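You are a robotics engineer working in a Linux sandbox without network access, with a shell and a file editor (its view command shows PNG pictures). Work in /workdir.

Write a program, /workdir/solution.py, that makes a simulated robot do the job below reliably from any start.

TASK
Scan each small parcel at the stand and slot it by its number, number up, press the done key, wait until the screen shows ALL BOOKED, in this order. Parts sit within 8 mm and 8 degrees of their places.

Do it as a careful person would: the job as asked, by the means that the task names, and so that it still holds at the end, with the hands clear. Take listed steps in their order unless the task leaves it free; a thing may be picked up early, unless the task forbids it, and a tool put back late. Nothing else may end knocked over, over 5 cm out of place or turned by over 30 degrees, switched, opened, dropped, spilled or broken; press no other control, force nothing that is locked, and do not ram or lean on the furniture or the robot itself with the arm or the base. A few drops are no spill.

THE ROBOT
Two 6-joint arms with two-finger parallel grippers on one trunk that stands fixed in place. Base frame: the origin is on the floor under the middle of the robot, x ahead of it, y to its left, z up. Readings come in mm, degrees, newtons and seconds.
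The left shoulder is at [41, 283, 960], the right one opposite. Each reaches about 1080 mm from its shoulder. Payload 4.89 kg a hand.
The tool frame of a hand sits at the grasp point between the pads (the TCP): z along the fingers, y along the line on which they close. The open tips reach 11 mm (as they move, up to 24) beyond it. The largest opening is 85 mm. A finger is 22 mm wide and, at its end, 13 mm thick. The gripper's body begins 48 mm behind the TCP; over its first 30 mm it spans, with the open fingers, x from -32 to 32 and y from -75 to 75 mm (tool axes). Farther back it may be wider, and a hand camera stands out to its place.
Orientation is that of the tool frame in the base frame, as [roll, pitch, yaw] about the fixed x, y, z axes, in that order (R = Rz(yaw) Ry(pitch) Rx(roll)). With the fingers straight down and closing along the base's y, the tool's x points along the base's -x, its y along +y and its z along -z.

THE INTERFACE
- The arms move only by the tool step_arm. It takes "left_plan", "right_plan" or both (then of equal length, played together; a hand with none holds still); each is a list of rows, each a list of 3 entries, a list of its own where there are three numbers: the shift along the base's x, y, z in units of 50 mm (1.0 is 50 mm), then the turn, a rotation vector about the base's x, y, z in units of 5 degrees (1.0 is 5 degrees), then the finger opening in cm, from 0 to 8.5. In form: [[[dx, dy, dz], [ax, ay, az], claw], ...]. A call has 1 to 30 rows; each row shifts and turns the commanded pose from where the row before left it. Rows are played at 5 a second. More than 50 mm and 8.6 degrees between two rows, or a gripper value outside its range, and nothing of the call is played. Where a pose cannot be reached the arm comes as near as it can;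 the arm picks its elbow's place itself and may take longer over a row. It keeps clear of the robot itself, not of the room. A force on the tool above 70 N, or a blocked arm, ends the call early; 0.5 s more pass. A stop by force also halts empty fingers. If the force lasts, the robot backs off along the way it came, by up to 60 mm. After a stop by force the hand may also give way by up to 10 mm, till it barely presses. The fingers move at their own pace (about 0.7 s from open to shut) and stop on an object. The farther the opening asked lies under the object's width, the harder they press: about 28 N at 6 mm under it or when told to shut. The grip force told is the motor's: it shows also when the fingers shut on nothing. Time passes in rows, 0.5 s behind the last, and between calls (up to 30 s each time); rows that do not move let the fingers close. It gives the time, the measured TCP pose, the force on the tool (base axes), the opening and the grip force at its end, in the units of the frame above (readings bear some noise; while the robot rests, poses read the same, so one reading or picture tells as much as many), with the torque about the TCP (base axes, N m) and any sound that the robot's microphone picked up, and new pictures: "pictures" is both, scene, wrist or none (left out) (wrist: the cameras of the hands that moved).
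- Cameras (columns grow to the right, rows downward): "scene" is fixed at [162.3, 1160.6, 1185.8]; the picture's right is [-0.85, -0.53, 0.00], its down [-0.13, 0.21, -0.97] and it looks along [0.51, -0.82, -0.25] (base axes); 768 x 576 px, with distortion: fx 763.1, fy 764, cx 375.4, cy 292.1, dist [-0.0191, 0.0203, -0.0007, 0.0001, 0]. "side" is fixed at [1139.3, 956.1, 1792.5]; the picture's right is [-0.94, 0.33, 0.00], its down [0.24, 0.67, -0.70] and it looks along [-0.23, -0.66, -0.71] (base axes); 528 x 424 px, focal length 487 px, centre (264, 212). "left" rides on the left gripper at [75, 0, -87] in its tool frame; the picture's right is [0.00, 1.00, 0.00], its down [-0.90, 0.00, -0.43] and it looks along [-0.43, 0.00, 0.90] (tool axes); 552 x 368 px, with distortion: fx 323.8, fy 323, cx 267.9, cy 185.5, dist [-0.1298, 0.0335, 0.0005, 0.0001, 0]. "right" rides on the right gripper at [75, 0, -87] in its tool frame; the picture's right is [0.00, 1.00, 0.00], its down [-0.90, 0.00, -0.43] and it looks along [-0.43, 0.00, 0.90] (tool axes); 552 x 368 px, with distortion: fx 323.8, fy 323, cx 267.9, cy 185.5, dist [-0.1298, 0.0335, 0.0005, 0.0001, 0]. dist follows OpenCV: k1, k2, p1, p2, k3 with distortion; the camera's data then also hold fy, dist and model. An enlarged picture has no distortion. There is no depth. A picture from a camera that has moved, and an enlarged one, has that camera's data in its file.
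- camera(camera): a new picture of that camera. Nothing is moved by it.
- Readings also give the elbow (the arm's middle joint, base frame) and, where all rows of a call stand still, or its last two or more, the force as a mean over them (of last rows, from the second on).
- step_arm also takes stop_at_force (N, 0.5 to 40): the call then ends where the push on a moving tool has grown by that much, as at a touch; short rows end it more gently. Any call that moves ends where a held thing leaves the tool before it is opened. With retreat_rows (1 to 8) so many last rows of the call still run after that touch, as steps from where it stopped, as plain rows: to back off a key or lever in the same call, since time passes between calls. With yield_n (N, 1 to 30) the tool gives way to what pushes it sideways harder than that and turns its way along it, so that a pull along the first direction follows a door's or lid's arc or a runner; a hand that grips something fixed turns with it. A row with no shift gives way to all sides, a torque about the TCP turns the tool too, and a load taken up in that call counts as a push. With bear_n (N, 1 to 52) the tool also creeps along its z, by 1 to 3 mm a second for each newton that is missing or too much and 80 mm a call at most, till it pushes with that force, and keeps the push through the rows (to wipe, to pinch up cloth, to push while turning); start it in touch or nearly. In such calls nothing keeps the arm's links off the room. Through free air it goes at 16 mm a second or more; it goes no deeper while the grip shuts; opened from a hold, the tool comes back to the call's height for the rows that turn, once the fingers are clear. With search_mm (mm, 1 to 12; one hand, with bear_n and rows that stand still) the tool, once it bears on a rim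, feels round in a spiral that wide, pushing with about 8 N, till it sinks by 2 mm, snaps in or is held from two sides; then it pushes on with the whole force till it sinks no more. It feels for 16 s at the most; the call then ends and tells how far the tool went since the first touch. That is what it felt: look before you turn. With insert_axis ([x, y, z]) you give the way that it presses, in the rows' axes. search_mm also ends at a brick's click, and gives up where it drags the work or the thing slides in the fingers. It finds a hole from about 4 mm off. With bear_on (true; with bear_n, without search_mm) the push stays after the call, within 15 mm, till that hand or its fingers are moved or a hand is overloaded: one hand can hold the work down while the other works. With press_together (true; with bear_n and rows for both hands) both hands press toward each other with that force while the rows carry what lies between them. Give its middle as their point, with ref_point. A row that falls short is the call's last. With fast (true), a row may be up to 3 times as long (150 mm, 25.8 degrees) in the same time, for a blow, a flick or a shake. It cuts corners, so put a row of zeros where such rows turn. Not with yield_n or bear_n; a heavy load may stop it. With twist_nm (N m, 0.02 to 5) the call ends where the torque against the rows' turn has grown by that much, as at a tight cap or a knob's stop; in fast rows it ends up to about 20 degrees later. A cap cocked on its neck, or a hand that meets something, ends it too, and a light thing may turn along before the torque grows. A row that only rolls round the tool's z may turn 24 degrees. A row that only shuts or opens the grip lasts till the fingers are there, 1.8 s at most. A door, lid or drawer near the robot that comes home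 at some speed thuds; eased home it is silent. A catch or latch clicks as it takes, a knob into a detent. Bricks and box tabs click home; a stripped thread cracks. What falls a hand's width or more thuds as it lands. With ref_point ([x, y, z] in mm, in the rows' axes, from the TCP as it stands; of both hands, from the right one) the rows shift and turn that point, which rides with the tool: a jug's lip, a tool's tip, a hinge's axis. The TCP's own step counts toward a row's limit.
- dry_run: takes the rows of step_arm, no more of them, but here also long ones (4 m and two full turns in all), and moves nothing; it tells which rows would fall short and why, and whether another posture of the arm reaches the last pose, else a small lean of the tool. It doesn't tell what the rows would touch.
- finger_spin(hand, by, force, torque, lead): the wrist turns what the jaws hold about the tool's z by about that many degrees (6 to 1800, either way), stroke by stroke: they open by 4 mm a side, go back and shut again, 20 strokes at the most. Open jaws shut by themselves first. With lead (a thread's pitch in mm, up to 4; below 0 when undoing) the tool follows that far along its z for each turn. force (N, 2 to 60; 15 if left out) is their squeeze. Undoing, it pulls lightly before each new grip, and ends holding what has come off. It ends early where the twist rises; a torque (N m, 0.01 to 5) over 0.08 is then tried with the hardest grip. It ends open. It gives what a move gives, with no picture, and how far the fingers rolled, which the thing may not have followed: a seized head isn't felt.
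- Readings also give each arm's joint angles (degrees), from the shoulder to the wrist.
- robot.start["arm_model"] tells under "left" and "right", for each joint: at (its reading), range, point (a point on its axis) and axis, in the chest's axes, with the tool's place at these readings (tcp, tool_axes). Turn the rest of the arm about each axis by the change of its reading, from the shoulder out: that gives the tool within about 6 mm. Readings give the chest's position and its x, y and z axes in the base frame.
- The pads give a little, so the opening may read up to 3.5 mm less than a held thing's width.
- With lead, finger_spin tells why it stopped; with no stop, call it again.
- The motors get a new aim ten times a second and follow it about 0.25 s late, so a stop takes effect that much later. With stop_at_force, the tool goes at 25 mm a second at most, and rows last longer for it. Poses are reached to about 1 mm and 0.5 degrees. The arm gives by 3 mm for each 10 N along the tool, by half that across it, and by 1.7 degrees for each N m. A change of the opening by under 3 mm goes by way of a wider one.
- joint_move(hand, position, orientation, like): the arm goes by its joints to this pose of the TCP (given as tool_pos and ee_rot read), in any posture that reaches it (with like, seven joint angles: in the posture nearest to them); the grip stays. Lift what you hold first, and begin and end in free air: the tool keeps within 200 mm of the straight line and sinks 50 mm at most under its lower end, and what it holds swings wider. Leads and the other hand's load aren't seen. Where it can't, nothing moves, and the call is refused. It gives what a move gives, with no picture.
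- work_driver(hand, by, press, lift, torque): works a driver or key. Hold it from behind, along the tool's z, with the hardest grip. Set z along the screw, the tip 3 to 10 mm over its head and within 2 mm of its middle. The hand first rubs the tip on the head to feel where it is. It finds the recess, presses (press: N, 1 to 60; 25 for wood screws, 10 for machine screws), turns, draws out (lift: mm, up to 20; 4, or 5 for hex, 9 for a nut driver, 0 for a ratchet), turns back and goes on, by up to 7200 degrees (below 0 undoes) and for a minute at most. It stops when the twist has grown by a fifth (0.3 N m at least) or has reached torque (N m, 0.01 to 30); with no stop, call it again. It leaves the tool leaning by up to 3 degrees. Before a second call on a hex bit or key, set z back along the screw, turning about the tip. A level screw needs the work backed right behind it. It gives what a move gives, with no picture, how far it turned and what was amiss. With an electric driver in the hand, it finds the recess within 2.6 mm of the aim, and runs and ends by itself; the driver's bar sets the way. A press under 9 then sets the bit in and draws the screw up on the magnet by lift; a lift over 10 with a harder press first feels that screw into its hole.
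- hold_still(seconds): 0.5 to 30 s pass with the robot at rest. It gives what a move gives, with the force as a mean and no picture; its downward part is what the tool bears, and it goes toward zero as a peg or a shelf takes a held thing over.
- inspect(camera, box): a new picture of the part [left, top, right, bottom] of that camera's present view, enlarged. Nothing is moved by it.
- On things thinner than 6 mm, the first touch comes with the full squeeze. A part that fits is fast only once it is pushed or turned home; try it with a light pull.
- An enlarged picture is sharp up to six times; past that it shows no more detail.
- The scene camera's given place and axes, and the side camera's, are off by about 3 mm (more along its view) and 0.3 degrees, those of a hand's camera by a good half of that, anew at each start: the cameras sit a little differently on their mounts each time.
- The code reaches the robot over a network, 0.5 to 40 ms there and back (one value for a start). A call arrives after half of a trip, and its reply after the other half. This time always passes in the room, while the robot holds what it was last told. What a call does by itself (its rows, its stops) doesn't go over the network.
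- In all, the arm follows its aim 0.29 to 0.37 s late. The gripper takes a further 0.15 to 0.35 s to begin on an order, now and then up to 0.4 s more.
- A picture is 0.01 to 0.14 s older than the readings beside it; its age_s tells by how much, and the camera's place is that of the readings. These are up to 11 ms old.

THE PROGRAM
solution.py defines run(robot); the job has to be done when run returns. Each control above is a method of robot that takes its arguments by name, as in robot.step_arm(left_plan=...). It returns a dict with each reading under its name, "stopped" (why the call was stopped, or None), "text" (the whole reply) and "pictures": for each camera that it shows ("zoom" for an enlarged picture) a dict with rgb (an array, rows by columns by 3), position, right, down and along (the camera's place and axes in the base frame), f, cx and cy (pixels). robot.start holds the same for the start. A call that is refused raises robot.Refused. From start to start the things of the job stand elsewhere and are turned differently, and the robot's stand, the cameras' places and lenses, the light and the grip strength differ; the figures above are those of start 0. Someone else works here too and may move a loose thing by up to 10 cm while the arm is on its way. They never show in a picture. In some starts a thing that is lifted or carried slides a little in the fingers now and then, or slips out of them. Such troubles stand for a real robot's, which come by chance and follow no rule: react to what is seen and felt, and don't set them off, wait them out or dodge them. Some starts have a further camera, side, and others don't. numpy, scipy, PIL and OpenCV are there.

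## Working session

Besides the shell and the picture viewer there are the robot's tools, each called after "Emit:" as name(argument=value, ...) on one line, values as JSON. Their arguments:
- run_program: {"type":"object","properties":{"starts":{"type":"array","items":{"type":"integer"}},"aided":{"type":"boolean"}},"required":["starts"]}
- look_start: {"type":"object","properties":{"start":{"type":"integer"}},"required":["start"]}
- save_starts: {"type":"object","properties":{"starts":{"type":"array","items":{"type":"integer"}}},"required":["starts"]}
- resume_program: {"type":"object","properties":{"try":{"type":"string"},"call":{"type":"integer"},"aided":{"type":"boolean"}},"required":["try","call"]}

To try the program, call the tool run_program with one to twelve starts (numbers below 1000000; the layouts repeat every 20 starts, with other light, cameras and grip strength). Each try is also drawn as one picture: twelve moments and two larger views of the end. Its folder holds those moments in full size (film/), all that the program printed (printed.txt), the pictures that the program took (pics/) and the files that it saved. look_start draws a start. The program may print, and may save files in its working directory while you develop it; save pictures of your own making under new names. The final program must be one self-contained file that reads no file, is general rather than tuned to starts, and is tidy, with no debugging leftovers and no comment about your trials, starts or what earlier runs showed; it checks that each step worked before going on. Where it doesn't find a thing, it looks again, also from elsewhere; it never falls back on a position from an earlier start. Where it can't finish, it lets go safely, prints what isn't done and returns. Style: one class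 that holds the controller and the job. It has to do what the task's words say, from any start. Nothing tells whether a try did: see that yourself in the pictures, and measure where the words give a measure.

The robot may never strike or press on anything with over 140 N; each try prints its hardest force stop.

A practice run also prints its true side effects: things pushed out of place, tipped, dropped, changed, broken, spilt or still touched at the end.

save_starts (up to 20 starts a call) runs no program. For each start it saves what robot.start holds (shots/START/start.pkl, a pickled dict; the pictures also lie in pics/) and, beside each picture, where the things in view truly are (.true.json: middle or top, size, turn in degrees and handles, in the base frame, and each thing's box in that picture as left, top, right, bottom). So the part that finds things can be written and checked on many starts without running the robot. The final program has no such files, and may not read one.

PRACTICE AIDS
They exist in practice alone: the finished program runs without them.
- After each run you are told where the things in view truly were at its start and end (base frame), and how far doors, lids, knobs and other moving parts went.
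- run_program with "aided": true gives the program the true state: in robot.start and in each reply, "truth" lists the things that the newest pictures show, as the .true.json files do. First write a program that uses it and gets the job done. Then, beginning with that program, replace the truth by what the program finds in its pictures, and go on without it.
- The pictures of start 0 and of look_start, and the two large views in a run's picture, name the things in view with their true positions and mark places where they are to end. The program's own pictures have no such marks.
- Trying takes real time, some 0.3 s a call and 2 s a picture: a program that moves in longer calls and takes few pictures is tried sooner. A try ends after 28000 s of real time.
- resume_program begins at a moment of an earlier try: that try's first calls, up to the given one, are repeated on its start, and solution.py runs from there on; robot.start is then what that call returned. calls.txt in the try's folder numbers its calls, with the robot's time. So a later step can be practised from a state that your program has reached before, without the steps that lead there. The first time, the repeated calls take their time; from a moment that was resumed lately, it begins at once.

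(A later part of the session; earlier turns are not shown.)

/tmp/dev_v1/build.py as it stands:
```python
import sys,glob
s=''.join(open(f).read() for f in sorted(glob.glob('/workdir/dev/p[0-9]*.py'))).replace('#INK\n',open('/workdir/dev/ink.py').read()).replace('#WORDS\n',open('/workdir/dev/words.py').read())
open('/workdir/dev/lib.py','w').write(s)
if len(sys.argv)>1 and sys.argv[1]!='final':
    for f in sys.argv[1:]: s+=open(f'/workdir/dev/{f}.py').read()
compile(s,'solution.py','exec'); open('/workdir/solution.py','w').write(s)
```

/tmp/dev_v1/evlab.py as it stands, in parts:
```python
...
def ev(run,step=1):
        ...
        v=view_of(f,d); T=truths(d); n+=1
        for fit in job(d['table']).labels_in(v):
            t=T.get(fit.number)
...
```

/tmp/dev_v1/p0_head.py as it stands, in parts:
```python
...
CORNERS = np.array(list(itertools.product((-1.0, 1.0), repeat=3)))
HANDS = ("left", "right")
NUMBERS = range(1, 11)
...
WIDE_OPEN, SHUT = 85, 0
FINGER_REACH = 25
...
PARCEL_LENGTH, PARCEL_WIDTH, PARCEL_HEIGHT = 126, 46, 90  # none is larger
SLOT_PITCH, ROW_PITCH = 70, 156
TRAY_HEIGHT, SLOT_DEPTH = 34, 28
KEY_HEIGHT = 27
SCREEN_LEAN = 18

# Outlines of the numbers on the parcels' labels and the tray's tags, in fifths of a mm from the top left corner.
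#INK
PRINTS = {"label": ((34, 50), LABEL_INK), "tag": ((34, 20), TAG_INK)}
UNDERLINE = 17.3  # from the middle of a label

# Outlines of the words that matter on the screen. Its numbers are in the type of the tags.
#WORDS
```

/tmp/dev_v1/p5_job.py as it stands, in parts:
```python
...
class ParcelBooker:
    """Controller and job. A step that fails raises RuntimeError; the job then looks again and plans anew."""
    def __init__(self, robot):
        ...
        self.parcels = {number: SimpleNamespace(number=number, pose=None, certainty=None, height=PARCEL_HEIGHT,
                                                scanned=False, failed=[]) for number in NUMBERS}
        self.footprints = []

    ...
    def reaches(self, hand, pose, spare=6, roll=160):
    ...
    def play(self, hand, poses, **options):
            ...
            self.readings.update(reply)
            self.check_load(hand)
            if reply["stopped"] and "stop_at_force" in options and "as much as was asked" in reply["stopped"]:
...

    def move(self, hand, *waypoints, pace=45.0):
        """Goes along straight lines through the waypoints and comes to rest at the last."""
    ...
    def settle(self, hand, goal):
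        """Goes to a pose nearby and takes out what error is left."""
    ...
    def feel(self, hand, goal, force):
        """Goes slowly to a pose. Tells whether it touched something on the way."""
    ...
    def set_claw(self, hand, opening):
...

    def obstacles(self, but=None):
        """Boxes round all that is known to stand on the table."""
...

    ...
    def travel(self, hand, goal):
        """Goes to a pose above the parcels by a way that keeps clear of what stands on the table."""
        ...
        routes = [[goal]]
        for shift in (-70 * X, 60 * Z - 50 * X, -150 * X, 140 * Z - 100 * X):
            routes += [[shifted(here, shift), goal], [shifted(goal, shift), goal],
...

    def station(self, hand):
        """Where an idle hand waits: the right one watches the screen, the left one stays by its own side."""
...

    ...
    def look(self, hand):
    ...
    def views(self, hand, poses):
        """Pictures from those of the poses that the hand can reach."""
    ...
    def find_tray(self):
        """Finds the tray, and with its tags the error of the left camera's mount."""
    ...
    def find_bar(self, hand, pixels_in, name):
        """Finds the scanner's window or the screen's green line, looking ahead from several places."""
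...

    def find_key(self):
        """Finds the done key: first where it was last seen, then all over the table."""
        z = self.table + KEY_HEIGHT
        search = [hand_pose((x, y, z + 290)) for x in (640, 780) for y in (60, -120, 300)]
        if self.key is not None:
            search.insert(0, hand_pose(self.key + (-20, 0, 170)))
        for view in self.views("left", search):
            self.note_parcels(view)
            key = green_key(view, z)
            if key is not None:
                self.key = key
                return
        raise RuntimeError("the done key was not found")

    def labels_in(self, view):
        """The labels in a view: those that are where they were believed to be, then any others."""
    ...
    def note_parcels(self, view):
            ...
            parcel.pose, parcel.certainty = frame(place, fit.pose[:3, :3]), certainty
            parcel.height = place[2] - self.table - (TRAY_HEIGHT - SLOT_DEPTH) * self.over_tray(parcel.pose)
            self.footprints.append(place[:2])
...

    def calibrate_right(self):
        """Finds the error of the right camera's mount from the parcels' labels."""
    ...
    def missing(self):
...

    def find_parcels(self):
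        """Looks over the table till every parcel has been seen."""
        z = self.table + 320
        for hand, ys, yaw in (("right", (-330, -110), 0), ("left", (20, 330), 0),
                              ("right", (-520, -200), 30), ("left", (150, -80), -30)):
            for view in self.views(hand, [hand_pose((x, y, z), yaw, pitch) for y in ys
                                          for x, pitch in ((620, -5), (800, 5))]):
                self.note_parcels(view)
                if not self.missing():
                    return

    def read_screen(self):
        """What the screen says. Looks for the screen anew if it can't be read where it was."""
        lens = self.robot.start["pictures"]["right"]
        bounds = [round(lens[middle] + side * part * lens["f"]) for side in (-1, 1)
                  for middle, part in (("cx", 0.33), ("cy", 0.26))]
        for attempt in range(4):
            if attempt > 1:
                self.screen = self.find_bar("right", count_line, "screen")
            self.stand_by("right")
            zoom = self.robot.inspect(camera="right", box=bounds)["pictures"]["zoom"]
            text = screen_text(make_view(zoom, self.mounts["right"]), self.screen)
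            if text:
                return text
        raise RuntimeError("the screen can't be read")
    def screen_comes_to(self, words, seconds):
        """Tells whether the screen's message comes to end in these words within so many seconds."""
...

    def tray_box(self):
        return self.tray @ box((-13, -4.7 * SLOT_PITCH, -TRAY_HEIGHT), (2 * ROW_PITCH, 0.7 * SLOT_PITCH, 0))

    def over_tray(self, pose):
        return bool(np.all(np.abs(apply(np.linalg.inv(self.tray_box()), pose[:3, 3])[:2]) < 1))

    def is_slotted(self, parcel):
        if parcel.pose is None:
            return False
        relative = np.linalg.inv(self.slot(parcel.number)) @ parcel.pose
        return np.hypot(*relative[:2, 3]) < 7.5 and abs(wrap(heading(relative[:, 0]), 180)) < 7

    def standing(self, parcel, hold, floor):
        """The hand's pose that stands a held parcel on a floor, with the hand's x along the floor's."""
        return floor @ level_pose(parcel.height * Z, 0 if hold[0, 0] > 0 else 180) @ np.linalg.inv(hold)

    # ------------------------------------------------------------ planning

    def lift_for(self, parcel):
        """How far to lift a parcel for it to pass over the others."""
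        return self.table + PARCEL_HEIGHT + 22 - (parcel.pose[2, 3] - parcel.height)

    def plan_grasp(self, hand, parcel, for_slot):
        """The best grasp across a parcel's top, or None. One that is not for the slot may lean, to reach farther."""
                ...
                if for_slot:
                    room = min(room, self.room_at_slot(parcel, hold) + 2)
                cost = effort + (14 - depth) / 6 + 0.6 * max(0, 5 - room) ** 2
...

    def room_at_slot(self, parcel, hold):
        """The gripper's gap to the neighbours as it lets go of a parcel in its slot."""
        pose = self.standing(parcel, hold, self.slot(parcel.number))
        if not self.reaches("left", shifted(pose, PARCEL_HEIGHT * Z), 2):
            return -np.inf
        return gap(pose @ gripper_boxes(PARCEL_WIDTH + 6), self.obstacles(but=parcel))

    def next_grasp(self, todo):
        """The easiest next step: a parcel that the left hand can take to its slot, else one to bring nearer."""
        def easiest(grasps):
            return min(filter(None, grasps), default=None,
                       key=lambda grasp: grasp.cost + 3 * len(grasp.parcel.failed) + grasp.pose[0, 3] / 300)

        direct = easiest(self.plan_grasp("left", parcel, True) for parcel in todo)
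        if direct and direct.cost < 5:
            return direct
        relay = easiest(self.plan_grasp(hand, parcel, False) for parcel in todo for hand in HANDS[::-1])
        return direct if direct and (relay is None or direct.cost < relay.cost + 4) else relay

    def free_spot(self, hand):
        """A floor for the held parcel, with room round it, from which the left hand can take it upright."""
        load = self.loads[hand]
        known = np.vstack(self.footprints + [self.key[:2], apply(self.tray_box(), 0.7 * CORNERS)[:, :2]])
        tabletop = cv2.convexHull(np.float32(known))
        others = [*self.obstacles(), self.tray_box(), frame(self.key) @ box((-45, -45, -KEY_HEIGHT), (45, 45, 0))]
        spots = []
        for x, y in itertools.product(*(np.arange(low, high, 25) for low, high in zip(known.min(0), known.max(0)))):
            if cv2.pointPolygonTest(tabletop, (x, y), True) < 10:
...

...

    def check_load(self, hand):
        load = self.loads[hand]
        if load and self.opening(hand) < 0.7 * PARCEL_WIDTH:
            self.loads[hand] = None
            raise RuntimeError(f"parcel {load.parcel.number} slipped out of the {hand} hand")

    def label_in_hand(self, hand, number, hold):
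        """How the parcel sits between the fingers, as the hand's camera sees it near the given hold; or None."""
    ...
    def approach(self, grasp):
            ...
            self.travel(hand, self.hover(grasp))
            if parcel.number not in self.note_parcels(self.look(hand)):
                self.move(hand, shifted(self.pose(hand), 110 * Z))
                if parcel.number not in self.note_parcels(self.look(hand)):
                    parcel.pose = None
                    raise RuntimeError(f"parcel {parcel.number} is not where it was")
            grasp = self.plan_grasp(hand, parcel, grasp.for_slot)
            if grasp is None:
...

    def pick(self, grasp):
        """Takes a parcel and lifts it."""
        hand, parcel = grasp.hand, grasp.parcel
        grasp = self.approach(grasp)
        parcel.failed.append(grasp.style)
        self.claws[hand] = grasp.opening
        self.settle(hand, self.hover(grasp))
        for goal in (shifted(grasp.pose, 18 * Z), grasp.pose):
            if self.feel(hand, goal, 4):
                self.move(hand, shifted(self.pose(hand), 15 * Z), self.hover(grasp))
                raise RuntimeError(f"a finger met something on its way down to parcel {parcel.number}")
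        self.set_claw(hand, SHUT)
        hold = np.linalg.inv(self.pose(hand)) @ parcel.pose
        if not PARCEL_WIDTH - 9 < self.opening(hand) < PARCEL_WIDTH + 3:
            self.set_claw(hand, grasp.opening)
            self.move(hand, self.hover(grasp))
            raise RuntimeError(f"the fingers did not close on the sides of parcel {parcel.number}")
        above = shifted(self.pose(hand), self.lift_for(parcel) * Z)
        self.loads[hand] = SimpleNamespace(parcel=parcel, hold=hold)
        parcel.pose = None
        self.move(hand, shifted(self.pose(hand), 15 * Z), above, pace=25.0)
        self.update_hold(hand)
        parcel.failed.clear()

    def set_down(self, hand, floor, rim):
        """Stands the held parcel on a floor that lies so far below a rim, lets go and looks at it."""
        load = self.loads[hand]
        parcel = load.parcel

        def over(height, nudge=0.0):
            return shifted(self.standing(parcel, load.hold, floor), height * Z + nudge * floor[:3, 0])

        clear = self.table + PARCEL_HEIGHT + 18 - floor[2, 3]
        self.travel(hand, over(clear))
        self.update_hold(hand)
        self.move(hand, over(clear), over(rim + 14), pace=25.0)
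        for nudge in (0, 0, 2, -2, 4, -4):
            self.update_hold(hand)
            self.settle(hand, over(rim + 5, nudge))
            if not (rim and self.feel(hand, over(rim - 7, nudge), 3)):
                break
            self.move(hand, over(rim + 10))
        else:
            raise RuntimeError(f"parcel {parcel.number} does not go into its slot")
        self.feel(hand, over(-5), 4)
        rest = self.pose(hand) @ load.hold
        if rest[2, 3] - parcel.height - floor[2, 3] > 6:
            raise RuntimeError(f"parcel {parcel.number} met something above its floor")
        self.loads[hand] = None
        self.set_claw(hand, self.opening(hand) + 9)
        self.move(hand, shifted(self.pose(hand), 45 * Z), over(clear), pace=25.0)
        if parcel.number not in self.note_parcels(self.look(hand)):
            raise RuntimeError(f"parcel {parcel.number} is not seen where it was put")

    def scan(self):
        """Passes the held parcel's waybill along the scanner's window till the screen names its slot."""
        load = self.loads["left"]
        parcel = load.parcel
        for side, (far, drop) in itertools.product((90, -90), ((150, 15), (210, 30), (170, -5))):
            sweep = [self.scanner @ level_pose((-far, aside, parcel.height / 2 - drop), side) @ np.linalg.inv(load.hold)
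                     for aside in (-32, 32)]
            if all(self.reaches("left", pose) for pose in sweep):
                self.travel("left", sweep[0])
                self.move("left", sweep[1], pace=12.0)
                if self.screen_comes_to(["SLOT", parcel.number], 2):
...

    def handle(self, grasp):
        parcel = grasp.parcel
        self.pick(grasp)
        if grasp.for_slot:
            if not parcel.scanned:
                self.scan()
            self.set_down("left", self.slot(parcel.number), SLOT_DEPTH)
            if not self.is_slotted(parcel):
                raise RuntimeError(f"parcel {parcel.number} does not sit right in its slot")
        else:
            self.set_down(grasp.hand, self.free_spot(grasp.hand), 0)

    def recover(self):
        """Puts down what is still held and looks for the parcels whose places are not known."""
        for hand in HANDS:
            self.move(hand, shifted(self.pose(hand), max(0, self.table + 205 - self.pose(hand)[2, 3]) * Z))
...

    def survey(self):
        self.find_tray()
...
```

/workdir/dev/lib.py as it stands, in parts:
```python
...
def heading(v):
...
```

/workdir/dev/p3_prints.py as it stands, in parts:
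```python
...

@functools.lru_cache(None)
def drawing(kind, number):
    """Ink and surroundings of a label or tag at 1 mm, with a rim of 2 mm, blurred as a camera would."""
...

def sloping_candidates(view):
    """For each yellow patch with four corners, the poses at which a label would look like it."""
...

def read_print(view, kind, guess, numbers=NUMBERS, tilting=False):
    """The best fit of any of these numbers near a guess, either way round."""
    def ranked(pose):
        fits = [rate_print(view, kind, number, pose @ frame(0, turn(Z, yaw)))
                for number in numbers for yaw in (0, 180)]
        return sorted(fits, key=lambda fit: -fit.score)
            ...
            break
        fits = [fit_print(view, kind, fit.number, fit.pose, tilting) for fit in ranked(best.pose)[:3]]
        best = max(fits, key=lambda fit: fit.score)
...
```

```bash
cd /workdir; cp -r dev /tmp/dev_v2; cat > /tmp/edit1.py <<'EOF'
import re
p='/workdir/dev/p5_job.py'; s=open(p).read()
def sub(old,new):
    global s
    assert s.count(old)==1,(s.count(old),old)
    s=s.replace(old,new)
def method(name,new):
    global s
    m=re.search(r'    def %s\(self.*?(?=\n\n    def |\n\n    # ---|\n\n\ndef )'%name,s,re.S); assert m,name
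    s=s[:m.start()]+new.strip('\n')+s[m.end():]

sub('''                                                scanned=False, failed=[]) for number in NUMBERS}
        self.footprints = []''','''                                                scanned=False, lost_at=None, tries=0, failed=[]) for number in NUMBERS}
        self.footprints, self.snags = [], []''')

method('obstacles','''
    def parcel_boxes(self, but=None):
        return [parcel.pose @ parcel_box(parcel.height) for parcel in self.parcels.values()
                if parcel.pose is not None and parcel is not but]

    def obstacles(self, but=None):
        """Boxes round all that is known to stand on the table."""
        fixtures = ((self.tray, TRAY_BOX), (self.key, KEY_BOX), (self.scanner, SCANNER_BOX), (self.screen, SCREEN_BOX))
        return self.parcel_boxes(but) + [pose @ box(*ends) for pose, ends in fixtures if pose is not None]

    def ceiling(self, but=None):
        """The level above which there is no parcel."""
        return max([self.table + TRAY_HEIGHT - SLOT_DEPTH + PARCEL_HEIGHT]
                   + [apply(part, CORNERS)[:, 2].max() for part in self.parcel_boxes(but)])
''')
sub('''for shift in (-70 * X, 60 * Z - 50 * X, -150 * X, 140 * Z - 100 * X):''','''for shift in (-70 * X, 50 * Z, 60 * Z - 50 * X, -150 * X, 140 * Z - 100 * X):''')
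sub('''    def station(self, hand):''','''    def rise(self, hand):
        """Goes straight up till the hand is above anything that may stand or lie on the table."""
        here = self.pose(hand)
        poses = [shifted(here, lift * Z) for lift in np.arange(self.table + 205 - here[2, 3], 10, -10)]
        for pose in poses:
            if self.reaches(hand, pose, 0, 180):
                return self.move(hand, pose, pace=25.0)

    def station(self, hand):''')

method('find_key','''
    def find_key(self):
        """Finds the done key: first where it was last seen, then all over the table."""
        z = self.table + KEY_HEIGHT
        search = [hand_pose((x, y, z + 290)) for x in (640, 780) for y in (60, -120, 300)]
        if self.key is not None:
            search.insert(0, shifted(self.key, (-20, 0, 170)))
        for view in self.views("left", search):
            self.note_parcels(view)
            place = green_key(view, z)
            if place is not None:
                self.key = frame(place)
                return
        raise RuntimeError("the done key was not found")
''')

method('labels_in','''
    def labels_in(self, view, any_slope=False):
        """The labels in a view: those that are where they were believed to be, then any others."""
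        def good(fit, least):
            return fit.score > least and fit.share > 0.8 and 10 < fit.pose[2, 3] - self.table < 200 and underlined(fit)

        known = [fit_label(view, parcel.number, parcel.pose) for parcel in self.parcels.values()
                 if parcel.pose is not None and visible(view, parcel.pose, (5, 3), 12.0).all()]
        fits = [fit for fit in known if good(fit, 0.93)]
        z = self.table + PARCEL_HEIGHT - 8
        half = min(330, 1.1 * (view.pose[2, 3] - z))
        for guess in print_candidates(view, "label", frame(on_level(view, view.k[:2, 2], z)[0]), half, 16):
            if all(distance(guess, fit.pose) > 25 for fit in fits):
                fit = read_print(view, "label", guess)
                if good(fit, 0.88) and fit.pose[2, 3] > self.table + 55:
                    fits.append(fit_label(view, fit.number, fit.pose))
        if any_slope:
            places = [fit.pose[:3, 3] for fit in fits] + [apply(self.tray, tag_place(number)) for number in NUMBERS]
            fits += [fit for fit in sloping_labels(view, places) if good(fit, 0.93) and fit.share > 0.99]
        return list({fit.number: fit for fit in sorted(fits, key=lambda fit: fit.score)}.values())
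''')
method('note_parcels','''
    def note_parcels(self, view, any_slope=False):
        """Brings the parcels' poses up to date with a view. Gives the numbers seen."""
        held = [load.parcel.number for load in self.loads.values() if load]
        fits = [fit for fit in self.labels_in(view, any_slope) if fit.number not in held]
        for fit in fits:
            parcel, place, certainty = self.parcels[fit.number], fit.pose[:3, 3], certainty_of(fit)
            if parcel.pose is not None:
                change = place - parcel.pose[:3, 3]
                doubt = np.linalg.inv(certainty) + np.linalg.inv(parcel.certainty)
                if change @ np.linalg.solve(doubt, change) < 9:
                    certainty = certainty + parcel.certainty / 2
                    place = place - np.linalg.solve(certainty, parcel.certainty / 2 @ change)
            parcel.pose, parcel.certainty = frame(place, fit.pose[:3, :3]), certainty
            height = place[2] - self.table - (TRAY_HEIGHT - SLOT_DEPTH) * self.over_tray(parcel.pose)
            if tilt_of(parcel.pose) < 1 and 55 < height < PARCEL_HEIGHT + 5:
                parcel.height = height
                self.footprints.append(place[:2])
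        return [fit.number for fit in fits]

    def see_again(self, hand, parcel):
        """Makes sure with a new picture, or a second from higher up, that a parcel is at hand."""
        if parcel.number not in self.note_parcels(self.look(hand)):
            self.rise(hand)
            if parcel.number not in self.note_parcels(self.look(hand), any_slope=True):
                parcel.pose, parcel.lost_at = None, self.pose(hand)[:3, 3]
                raise RuntimeError(f"parcel {parcel.number} is not where it should be")
''')
method('find_parcels','''
    def find_parcels(self):
        """Looks over the table till every parcel has been seen."""
        z = self.table + 320
        for hand, ys, yaw in (("right", (-330, -110), 0), ("left", (20, 330), 0),
                              ("right", (-520, -200), 30), ("left", (150, -80), -30)):
            for view in self.views(hand, [hand_pose((x, y, z), yaw, pitch) for y in ys
                                          for x, pitch in ((620, -5), (800, 5))]):
                self.note_parcels(view, any_slope=any(parcel.tries for parcel in self.missing()))
                if not self.missing():
                    return

    def search(self, parcel):
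        """Looks for a parcel round the place where it was lost: from above, then from all sides in case it fell."""
        place = np.r_[parcel.lost_at[:2], self.table]
        hand = min(HANDS, key=lambda hand: np.linalg.norm(place - self.arms[hand].base))
        above = [hand_pose(place + (-back, 0, 280)) for back in (60, 160)]
        sides = [hand_pose(place + turn(Z, yaw) @ (-back, 0, 185), yaw) for back in (130, 40, 220)
                 for yaw in (0, 50, 100, 150, -150, -100, -50)]
        for view in self.views(hand, above + sides):
            if parcel.number in self.note_parcels(view, any_slope=True):
                return
        self.find_parcels()
''')
method('tray_box','@@')
s=s.replace('@@\n\n','')
method('over_tray','''
    def over_tray(self, pose):
        return bool(np.all(np.abs(apply(np.linalg.inv(self.tray @ box(*TRAY_BOX)), pose[:3, 3])[:2]) < 1))
''')
method('is_slotted','''
    def is_slotted(self, parcel):
        if parcel.pose is None:
            return False
        relative = np.linalg.inv(self.slot(parcel.number)) @ parcel.pose
        return np.hypot(*relative[:2, 3]) < 6 and abs(wrap(heading(relative[:, 0]), 180)) < 6 \\
            and tilt_of(relative) < 1 and relative[2, 3] < PARCEL_HEIGHT + 5

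    def check_tray(self):
        """Looks whether every parcel still stands in its slot."""
        middle = self.slot(3)[:3, 3] + ROW_PITCH / 2 * X
        seen = set()
        for view in self.views("left", [hand_pose(middle + (-70, aside, 260)) for aside in (90, -90, 0)]):
            seen.update(self.note_parcels(view))
        for number in set(NUMBERS) - seen:
            self.parcels[number].pose, self.parcels[number].lost_at = None, self.slot(number)[:3, 3]
''')
method('lift_for','''
    def lift_for(self, parcel):
        """How far to lift a parcel for it to pass over the others."""
        return self.ceiling(but=parcel) + 16 - apply(parcel.pose @ parcel_box(parcel.height), CORNERS)[:, 2].min()
''')
method('plan_grasp','''
    def grasp_styles(self, hand, parcel, for_slot):
        """The hand's poses at a parcel's top that it can reach and lift from, each with its effort; easiest first."""
        pitches, rolls, offsets = ((0, 10, -10), (0,), (0, -12, 12)) if for_slot else \\
            ((0, 10, -10, 20, -20, 28, -28, 36, -36, 44, -44), (0, 5, -5, 10, -10), (0, -12, 12, -24, 24, -34, 34, -44, 44))
        styles = []
        for yaw, pitch, roll in itertools.product((0, 180), pitches, rolls):
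            axes = parcel.pose @ hand_pose(0, yaw, pitch, roll)
            for offset in offsets * (tilt_of(axes) < 46):
                effort = (abs(pitch) + tilt_of(axes)) / 16 + abs(roll) / 2 + (offset / 15) ** 2
                name = hand, yaw, offset
                styles.append((effort + 4 * parcel.failed.count(name), name, shifted(axes, offset * parcel.pose[:3, 0])))
        lift = (self.lift_for(parcel) - 8) * Z
        for effort, name, top in sorted(styles, key=lambda style: style[0]):
            if self.reaches(hand, top) and self.reaches(hand, shifted(top, lift)):
                yield effort, name, top

    def plan_grasp(self, hand, parcel, for_slot):
        """The best grasp across a parcel's top, or None. One that is not for the slot may lean, to reach farther."""
        own = parcel.pose @ parcel_box(parcel.height)
        near = [part for part in self.obstacles(but=parcel) if gap([part], [own]) < 220]
        near.append(frame((*own[:2, 3], self.table)) @ box((-400, -400, -40), (400, 400, 0)))
        best = None
        for effort, name, top in self.grasp_styles(hand, parcel, for_slot):
            if best and effort >= best.cost:
                break
            effort += max(0, abs(arm_posture(self.arms[hand], top)[2]) - 100) / 40
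            askew = 15 * abs(top[:3, 2] @ parcel.pose[:3, 1])
            for depth in (14, 10, 6, 2, -2):
                pose = shifted(top, -depth * parcel.pose[:3, 2])
                room, opening = max((min((opening - PARCEL_WIDTH) / 2 - askew + 0.5,
                                         gap(pose @ gripper_boxes(opening), near) + 1), opening)
                                    for opening in (49, 51, 53, 56, 60, 66))
                room = min(room, gap(pose @ gripper_boxes(opening)[6:], [own]) + 2)
                if for_slot:
                    room = min(room, self.room_at_slot(parcel, np.linalg.inv(pose) @ parcel.pose) + 2)
                cost = effort + (14 - depth) / 6 + 0.6 * max(0, 5 - room) ** 2
                if room > 1 and (best is None or cost < best.cost):
                    best = SimpleNamespace(hand=hand, parcel=parcel, for_slot=for_slot, pose=pose, opening=opening,
                                           cost=cost, room=room, name=name)
                if room >= 5:
                    break
        return best
''')
method('room_at_slot','''
    def room_at_slot(self, parcel, hold):
        """The gap to the other parcels as the left hand lets go of one in its slot."""
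        pose = self.standing(parcel, hold, self.slot(parcel.number))
        if not self.reaches("left", shifted(pose, PARCEL_HEIGHT * Z), 2):
            return -np.inf
        boxes = [*gripper_boxes(PARCEL_WIDTH + 6), hold @ parcel_box(parcel.height)]
        return gap(pose @ boxes, self.parcel_boxes(but=parcel))
''')
method('next_grasp','''
    def next_grasp(self, todo):
        """The next step: a parcel that the left hand can take to its slot, else one to bring nearer.

        Easy ones come first, those in front of the scanner, and any that rests on top of something."""
        def rank(grasp):
            parcel = grasp.parcel
            return grasp.cost + 2 * parcel.tries + distance(parcel.pose, self.scanner @ frame(-130 * X)) / 100 \\
                - max(0, parcel.pose[2, 3] - self.table - PARCEL_HEIGHT - 10)

        def first(grasps):
            return min(grasps, default=None, key=rank)

        direct = list(filter(None, (self.plan_grasp("left", parcel, True) for parcel in todo)))
        easy = first(grasp for grasp in direct if grasp.cost < 5)
        if easy and self.ceiling(but=easy.parcel) < self.table + PARCEL_HEIGHT + 12:
            return easy
        relays = list(filter(None, (self.plan_grasp(hand, parcel, False) for parcel in todo for hand in HANDS)))
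        return min(direct + relays, default=None, key=lambda grasp: rank(grasp) + 4 * (not grasp.for_slot))
''')
sub('''        known = np.vstack(self.footprints + [self.key[:2], apply(self.tray_box(), 0.7 * CORNERS)[:, :2]])
''','''        known = np.vstack(self.footprints + [self.key[:2, 3], apply(self.tray @ box(*TRAY_BOX), 0.7 * CORNERS)[:, :2]])
''')
sub('''        others = [*self.obstacles(), self.tray_box(), frame(self.key) @ box((-45, -45, -KEY_HEIGHT), (45, 45, 0))]
''','''        others = self.obstacles() + self.snags
''')
method('check_load','''
    def check_load(self, hand):
        load = self.loads[hand]
        if load and (self.opening(hand) < 0.7 * PARCEL_WIDTH or "left the tool" in (self.readings["stopped"] or "")):
            self.loads[hand], load.parcel.lost_at = None, self.pose(hand)[:3, 3]
            raise RuntimeError(f"parcel {load.parcel.number} slipped out of the {hand} hand")
''')
method('hover','''
    def over(self, grasp, height):
        """The pose so much higher than a grasp, on the way along the parcel's sides."""
        across = grasp.parcel.pose[:3, 1]
        way = Z - across[2] * across
        return shifted(grasp.pose, height * way / way[2])

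    def hover(self, grasp):
        """The pose over a grasp at which the fingers just clear any parcel."""
        return self.over(grasp, self.ceiling() + FINGER_REACH + 2 - grasp.pose[2, 3])
''')
sub('''            if parcel.number not in self.note_parcels(self.look(hand)):
                self.move(hand, shifted(self.pose(hand), 110 * Z))
                if parcel.number not in self.note_parcels(self.look(hand)):
                    parcel.pose = None
                    raise RuntimeError(f"parcel {parcel.number} is not where it was")
''','''            self.see_again(hand, parcel)
''')
method('pick','''
    def pick(self, grasp):
        """Takes a parcel and lifts it."""
        hand, parcel = grasp.hand, grasp.parcel
        grasp = self.approach(grasp)
        parcel.failed.append(grasp.name)
        self.claws[hand] = grasp.opening
        self.settle(hand, self.hover(grasp))
        for goal in (self.over(grasp, 18), grasp.pose):
            if self.feel(hand, goal, 4):
                self.move(hand, shifted(self.pose(hand), 15 * Z), self.hover(grasp))
                raise RuntimeError(f"a finger met something on its way down to parcel {parcel.number}")
        self.set_claw(hand, SHUT)
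        if not PARCEL_WIDTH - 9 < self.opening(hand) < PARCEL_WIDTH + 3:
            self.set_claw(hand, min(WIDE_OPEN, max(grasp.opening, self.opening(hand) + 6)))
            self.move(hand, self.hover(grasp))
            raise RuntimeError(f"the fingers did not close on the sides of parcel {parcel.number}")
        here, lift = self.pose(hand), self.lift_for(parcel)
        self.loads[hand] = SimpleNamespace(parcel=parcel, hold=np.linalg.inv(here) @ parcel.pose)
        parcel.pose = None
        self.move(hand, shifted(here, 15 * Z), shifted(here, lift * Z), pace=25.0)
        self.update_hold(hand)
        parcel.failed.clear()
''')
method('set_down','''
    def set_down(self, hand, floor, rim):
        """Stands the held parcel on a floor that lies so far below a rim, lets go and looks at it."""
        load = self.loads[hand]
        parcel = load.parcel

        def over(height, nudge=0.0):
            return shifted(self.standing(parcel, load.hold, floor), height * Z + nudge * floor[:3, 0])

        def snagged():
            self.snags.append(shifted(floor, PARCEL_HEIGHT * Z) @ parcel_box(PARCEL_HEIGHT))
            self.move(hand, shifted(self.pose(hand), 15 * Z), over(clear), pace=25.0)
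            return RuntimeError(f"parcel {parcel.number} met something on its way down")

        clear = self.ceiling() + 12 - floor[2, 3]
        unturned = frame(over(clear)[:3, 3], self.pose(hand)[:3, :3])
        if rim and self.reaches(hand, unturned):
            self.travel(hand, unturned)
        self.travel(hand, over(clear))
        if not self.update_hold(hand) and rim:
            raise RuntimeError(f"the label of parcel {parcel.number} can't be seen in the hand")
        self.settle(hand, over(clear))
        if self.feel(hand, over(rim + 14), 8):
            raise snagged()
        for nudge in (0, 0, 2, -2, 4, -4):
            self.update_hold(hand)
            self.settle(hand, over(rim + 9, nudge))
            if not (rim and self.feel(hand, over(rim - 7, nudge), 3)):
                break
            self.move(hand, over(rim + 12))
        else:
            raise snagged()
        self.feel(hand, over(-5), 4)
        rest = self.pose(hand) @ load.hold
        if rest[2, 3] - parcel.height - floor[2, 3] > 6:
            raise snagged()
        self.loads[hand], parcel.lost_at = None, rest[:3, 3]
        self.set_claw(hand, self.opening(hand) + 9)
        self.move(hand, shifted(self.pose(hand), 45 * Z), over(clear), pace=25.0)
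        self.see_again(hand, parcel)
''')
sub('((150, 15), (210, 30), (170, -5))','((115, 15), (150, 15), (210, 30), (170, -5))')
method('handle','''
    def handle(self, grasp):
        """Takes a parcel by way of the scanner to its slot, or else to a spot where the left hand gets at it."""
        parcel = grasp.parcel
        parcel.tries += 1
        self.pick(grasp)
        if grasp.for_slot:
            if not parcel.scanned:
                self.scan()
            self.set_down("left", self.slot(parcel.number), SLOT_DEPTH)
            if not self.is_slotted(parcel):
                raise RuntimeError(f"parcel {parcel.number} does not sit right in its slot")
        else:
            self.set_down(grasp.hand, self.free_spot(grasp.hand), 0)
''')
method('recover','''
    def free_hands(self):
        """Puts down what is still held, and brings the hands up."""
        for hand in HANDS:
            self.rise(hand)
            if self.loads[hand]:
                self.set_down(hand, self.free_spot(hand), 0)
            self.set_claw(hand, WIDE_OPEN)
''')
i=s.index('    def survey(self):')
s=s[:i]+'''    def persist(self, step, troubles):
        """Repeats a step till it tells that it is done, through so many troubles at the most."""
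        for attempt in range(troubles):
            try:
                if attempt and self.table is not None:
                    self.free_hands()
                while not step():
                    pass
                return
            except (RuntimeError, self.robot.Refused) as trouble:
                print(f"{trouble}; trying again")
        raise RuntimeError("there were too many troubles")

    def survey(self):
        self.find_tray()
        self.scanner = self.find_bar("left", red_window, "scanner")
        self.find_key()
        self.calibrate_right()
        self.screen = self.find_bar("right", count_line, "screen")
        self.find_parcels()
        return True

    def unfinished(self):
        return [parcel for parcel in self.parcels.values() if not (parcel.scanned and self.is_slotted(parcel))]

    def slot_next(self):
        """Deals with one parcel. Tells whether all are scanned and in their slots."""
        for parcel in self.missing():
            if parcel.lost_at is not None and parcel.pose is None:
                self.search(parcel)
                parcel.lost_at = None
        if not self.unfinished():
            self.check_tray()
            return not self.unfinished()
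        grasp = self.next_grasp([parcel for parcel in self.unfinished() if parcel.pose is not None and parcel.tries < 12])
        if grasp is None:
            return True
        self.handle(grasp)
        return False

    def press_key(self):
        """Presses the done key with shut fingers, and waits for the screen's answer."""
        self.find_key()
        self.set_claw("left", SHUT)
        near = shifted(self.key, (FINGER_REACH + 10) * Z)
        self.travel("left", shifted(near, 100 * Z))
        self.move("left", shifted(near, 30 * Z))
        self.settle("left", near)
        touched = self.feel("left", shifted(near, -22 * Z), 8)
        self.move("left", shifted(near, 140 * Z))
        self.set_claw("left", WIDE_OPEN)
        if not self.screen_comes_to(["ALL", "BOOKED"], 30 if touched else 5):
            raise RuntimeError("the screen does not show ALL BOOKED")
        return True

    def run(self):
        self.persist(self.survey, 3)
        self.persist(self.slot_next, 30)
        if not self.unfinished():
            self.persist(self.press_key, 3)
            print("All ten parcels are booked.")


def run(robot):
    ParcelBooker(robot).run()
'''
open(p,'w').write(s)

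p='/workdir/dev/p0_head.py'; s=open(p).read()
sub('''SCREEN_LEAN = 18
''','''SCREEN_LEAN = 18

# The room that the fixed things take: from the first tag, the key's top, the scanner's window, the screen's count.
TRAY_BOX = (-13, -4.7 * SLOT_PITCH, -TRAY_HEIGHT), (2 * ROW_PITCH, 0.7 * SLOT_PITCH, 0)
KEY_BOX = (-42, -42, -KEY_HEIGHT), (42, 42, 0)
SCANNER_BOX = (-4, -34, -200), (135, 34, 30)
SCREEN_BOX = (-20, -115, -170), (80, 115, 110)
''')
open(p,'w').write(s)

p='/workdir/dev/p3_prints.py'; s=open(p).read()
i=s.index('def sloping_candidates'); j=s.index('@functools.lru_cache(None)\ndef search_shapes')
s=s[:i]+'''def certainty_of(fit):
    """The inverse covariance of a label's place; a picture tells less along the line of sight than across it."""
    sight = (fit.pose - fit.view.pose)[:3, 3]
    far = np.linalg.norm(sight)
    along = np.outer(sight, sight) / far ** 2
    return fit.share ** 8 * (along / (0.4 + (far / 250) ** 2) ** 2 + (np.eye(3) - along) / (far / 500) ** 2)


def yellow_quads(view):
    """The corners of the yellow patches that have four."""
    yellow = yellowness(view.rgb) / (view.rgb[..., 1] + 10)
    for level in (0.2, 0.28, 0.36, 0.45):
        mask = cv2.morphologyEx(np.uint8(yellow > level), cv2.MORPH_CLOSE, np.ones((3, 3)))
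        for outline in cv2.findContours(mask, cv2.RETR_EXTERNAL, cv2.CHAIN_APPROX_SIMPLE)[0]:
            hull = cv2.convexHull(outline)
            corners = cv2.approxPolyDP(hull, 0.04 * cv2.arcLength(hull, True), True)[:, 0]
            if len(corners) == 4 and cv2.contourArea(hull) > 250:
                yield np.float32(corners)


def sloping_labels(view, known):
    """Fits of labels at any slope and height, to the yellow patches that lie at none of the known places."""
    width, height = PRINTS["label"][0]
    corners = np.array([[-1, -1, 0], [-1, 1, 0], [1, 1, 0], [1, -1, 0]]) * (height / 2, width / 2, 0)
    fits = []
    for quad in yellow_quads(view):
        if any(cv2.pointPolygonTest(quad, tuple(pixel), False) > 0
               for pixel in project(view, known + [fit.pose[:3, 3] for fit in fits])):
            continue
        poses = []
        for first in range(4):
            _, spins, places, _ = cv2.solvePnPGeneric(corners, np.roll(quad, first, 0), view.k, None,
                                                      flags=cv2.SOLVEPNP_IPPE)
            poses += [view.pose @ frame(place.ravel(), cv2.Rodrigues(spin)[0])
                      for spin, place in zip(spins, places) if np.isfinite(spin).all()]
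        guesses = sorted((rate_print(view, "label", number, pose) for number in NUMBERS for pose in poses),
                         key=lambda guess: -guess.score)
        if guesses and guesses[0].score > 0.3:
            fit = max((fit_label(view, guess.number, guess.pose) for guess in guesses[:5]), key=lambda fit: fit.score)
            fit = max(fit, read_print(view, "label", fit.pose), key=lambda fit: fit.score)
            fits += [fit] * (fit.score > 0.9)
    return fits


'''+s[j:]
sub('def read_print(view, kind, guess, numbers=NUMBERS, tilting=False):\n    """The best fit of any of these numbers near a guess, either way round."""','def read_print(view, kind, guess):\n    """The best fit of any number near a guess, either way round."""')
sub('for number in numbers for yaw in (0, 180)]','for number in NUMBERS for yaw in (0, 180)]')
sub('fits = [fit_print(view, kind, fit.number, fit.pose, tilting) for fit in ranked','fits = [fit_print(view, kind, fit.number, fit.pose) for fit in ranked')
open(p,'w').write(s)
EOF
python3 /tmp/edit1.py && python3 dev/build.py debug && cat dev/evlab.py; ls shots | head -30; ls shots/8; python3 -c "
import json;print(json.load(open('/workdir/shots/8/pics/000_scene.true.json')))" 2>&1 | cut -c1-900
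```

```text
import sys,time; sys.path.insert(0,'/workdir/dev')
from rp import *
cv2.setNumThreads(1)
def job(table):
    j=ParcelBooker.__new__(ParcelBooker); j.table=table; j.parcels={}; return j
def ev(run,step=1):
    n=0;t0=time.process_time(); good=0
    for c,f,d in list(shots(run))[::step]:
        if 'zoom' in f or 'scene' in f or d['table'] is None or c<34: continue
        v=view_of(f,d); T=truths(d); n+=1
        for fit in job(d['table']).labels_in(v):
            t=T.get(fit.number)
            e=t and fit.pose[:3,3]-(t['centre'][:2]+[t['foot_top_z'][1]])
            if t is None or np.abs(e).max()>12 or abs(wrap(heading(fit.pose[:3,0])-t['yaw']))>5: print(run,c,f[-13:],fit.number,'%.2f %.2f'%(fit.score,fit.share),e,'far %.0f'%np.linalg.norm(fit.pose[:3,3]-v.pose[:3,3]))
            else: good+=1
    print(run,n,'pics',good,'good','%.2f s each'%((time.process_time()-t0)/n))
if __name__=='__main__':
    for r in sys.argv[1:]: ev(r)
0
1
10
11
12
13
14
15
16
17
18
19
2
3
4
5
6
7
8
9
pics
start.pkl
{'time_s': 0.0, 'things': [{'name': 'small parcel', 'centre': [643.0, -87.0, 776.0], 'size': [114.0, 42.0, 72.0], 'yaw': 138.0, 'tilt': 0, 'foot_top_z': [740.0, 812.0], 'box': [258, 329, 351, 395]}, {'name': 'small parcel', 'centre': [699.0, -181.0, 783.0], 'size': [118.0, 44.0, 86.0], 'yaw': 179.0, 'tilt': 0, 'foot_top_z': [740.0, 826.0], 'box': [339, 323, 436, 418]}, {'name': 'small parcel', 'centre': [725.0, -274.0, 780.0], 'size': [121.0, 45.0, 80.0], 'yaw': 158.0, 'tilt': 0, 'foot_top_z': [740.0, 820.0], 'box': [401, 347, 516, 436]}, {'name': 'small parcel', 'centre': [678.0, -360.0, 777.0], 'size': [125.0, 46.0, 74.0], 'yaw': 178.0, 'tilt': 0, 'foot_top_z': [740.0, 814.0], 'box': [425, 375, 546, 491]}, {'name': 'small parcel', 'centre': [717.0, -425.0, 784.0],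 'size': [116.0, 42.0, 88.0], 'yaw': -1.0, 'tilt': 0, 'foot_top_z': [740.0, 828.0], 'box': [505, 372, 619, 503]}, {'name': '
```

```bash
cd /workdir; grep -h "tray \[" runs/009_*/log.txt runs/010_*/log.txt | cut -c1-170 | head -20; nproc; python3 -c "
import json,glob
for s in range(20):
    T={}
    for f in glob.glob(f'/workdir/shots/{s}/pics/*.true.json'):
        for t in json.load(open(f))['things']: T[t['name']+str(t['size'][0])]=t
    print(s,len(T),[ (t['centre'],t['yaw']) for t in T.values() if t['name']!='small parcel'])
"
```

```text
[68s c44] tray [637.6 466.9 773.5] -0.00 scanner [926.3  59.1 928.7] 1 screen [1094.2 -172.   899.1] -0 key [721.2  59.  766.5] mounts [ 2.1 -2.   3. ] [-0.2 -0.8 -2.4]
[70s c44] tray [638.1 417.7 774.6] -0.15 scanner [927.1   9.7 930. ] 1 screen [1097.4 -219.8  900.4] 0 key [721.6  10.2 767.6] mounts [-0.  -0.4 -0.9] [0.3 0.  0.8]
[64s c42] tray [638.  418.3 773.9] 0.26 scanner [929.1  10.9 928.4] 2 screen [1089.2 -221.7  901. ] -0 key [722.4  11.5 766.9] mounts [0.3 2.6 1. ] [ 0.9  0.2 -0.9]
[67s c42] tray [637.  467.1 773.9] 0.19 scanner [926.4  59.5 929.7] 2 screen [1093.  -171.3  900.4] 0 key [721.5  59.7 766.9] mounts [-0.2  1.3  1.7] [ 2.4 -0.9  3.4]
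[80s c48] tray [637.5 418.  773.6] 0.02 scanner [927.    9.5 929.1] 2 screen [1100.2 -221.9  898.3] -0 key [721.   10.7 766.6] mounts [-1.4 -1.8  5.9] [0.6 1.2 1.3]
[76s c48] tray [638.  568.  773.4] 0.13 scanner [925.6 160.7 929.1] 1 screen [1095.7  -70.1  899.6] 0 key [721.3 159.1 766.4] mounts [-1.1 -0.4  1.3] [-1.5 -1.   7.5]
[72s c44] tray [638.1 568.6 774. ] -0.19 scanner [927.4 160.  928.9] -1 screen [1100.7  -72.9  897.8] -0 key [721.5 159.4 767. ] mounts [2.1 0.4 3.8] [ 0.4 -1.4 -0.1]
[78s c44] tray [637.3 367.2 773.2] -0.03 scanner [927.  -40.9 928.4] 1 screen [1090.6 -270.2  900. ] -0 key [720.7 -39.7 766.2] mounts [-0.1  0.   2.4] [-1.  -1.   2.7]
[109s c62] tray [636.8 367.9 774. ] 0.08 scanner [925.7 -39.6 929.6] 1 screen [1094.2 -270.   900.2] -0 key [720.9 -39.3 767. ] mounts [ 0.8 -0.7 -0.6] [-1.4  0.2 -0.4]
[79s c44] tray [639.2 468.9 773.8] -0.11 scanner [927.4  60.3 929.2] 1 screen [1091.7 -172.   900.7] -0 key [722.9  60.9 766.8] mounts [1.2 1.6 0.9] [ 1.   0.9 -0.1]
[76s c44] tray [637.  467.1 774. ] 0.08 scanner [926.9  59.3 929.3] 1 screen [1093.4 -171.5  900.2] 0 key [721.2  59.1 767. ] mounts [ 0.6  0.8 -1.6] [-0.3 -2.   1. ]
[81s c44] tray [689.4 417.3 774.4] -0.02 scanner [978.1   9.9 930.4] -1 screen [1144.4 -222.3  900.3] 1 key [773.    9.2 767.4] mounts [ 3.5  0.2 -3.4] [0.6 0.4 4.2]
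[76s c44] tray [638.2 469.1 773.9] -0.25 scanner [925.3  60.6 929.7] -1 screen [1094.1 -172.4  899.5] -1 key [721.2  60.7 766.9] mounts [ 1.  -1.6  1.7] [ 0.4 -1.4  4. ]
[76s c44] tray [636.  367.1 774. ] 0.36 scanner [928.9 -39.4 928.4] 3 screen [1095.9 -270.7  898.6] -0 key [721.  -39.2 767. ] mounts [-1.6  0.4  6. ] [-1.2 -0.1  0.2]
[78s c44] tray [638.4 516.5 774.2] 0.12 scanner [926.3 109.4 930.1] 0 screen [1097.7 -121.4  899.1] -1 key [722.7 108.2 767.2] mounts [-0.3  2.1 -0. ] [-1.3 -0.8 -2.2]
[108s c60] tray [637.  366.6 773.5] 0.17 scanner [927.8 -41.2 928.9] 2 screen [1093.3 -271.3  900. ] 0 key [721.6 -39.9 766.5] mounts [-1.8  1.3 -1.7] [-0.1  1.6 -1.7]
[75s c44] tray [637.1 468.  773.5] -0.04 scanner [927.7  59.7 928.1] -0 screen [1093.7 -171.1  899.4] -0 key [720.2  59.6 766.5] mounts [-1.   0.7  3.3] [ 0.7 -0.4  1.1]
[78s c44] tray [638.6 419.2 773.6] -0.25 scanner [926.3  10.7 929. ] -0 screen [1097.5 -223.   898.6] -1 key [721.5  11.3 766.6] mounts [ 0.9 -0.3 -0.5] [ 0.4  0.1 -2. ]
2Traceback (most recent call last):
  File "<string>", line 6, in <module>
    for t in json.load(open(f))['things']: T[t['name']+str(t['size'][0])]=t
                                                           ~^^^^^^^^
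KeyError: 'size'
```

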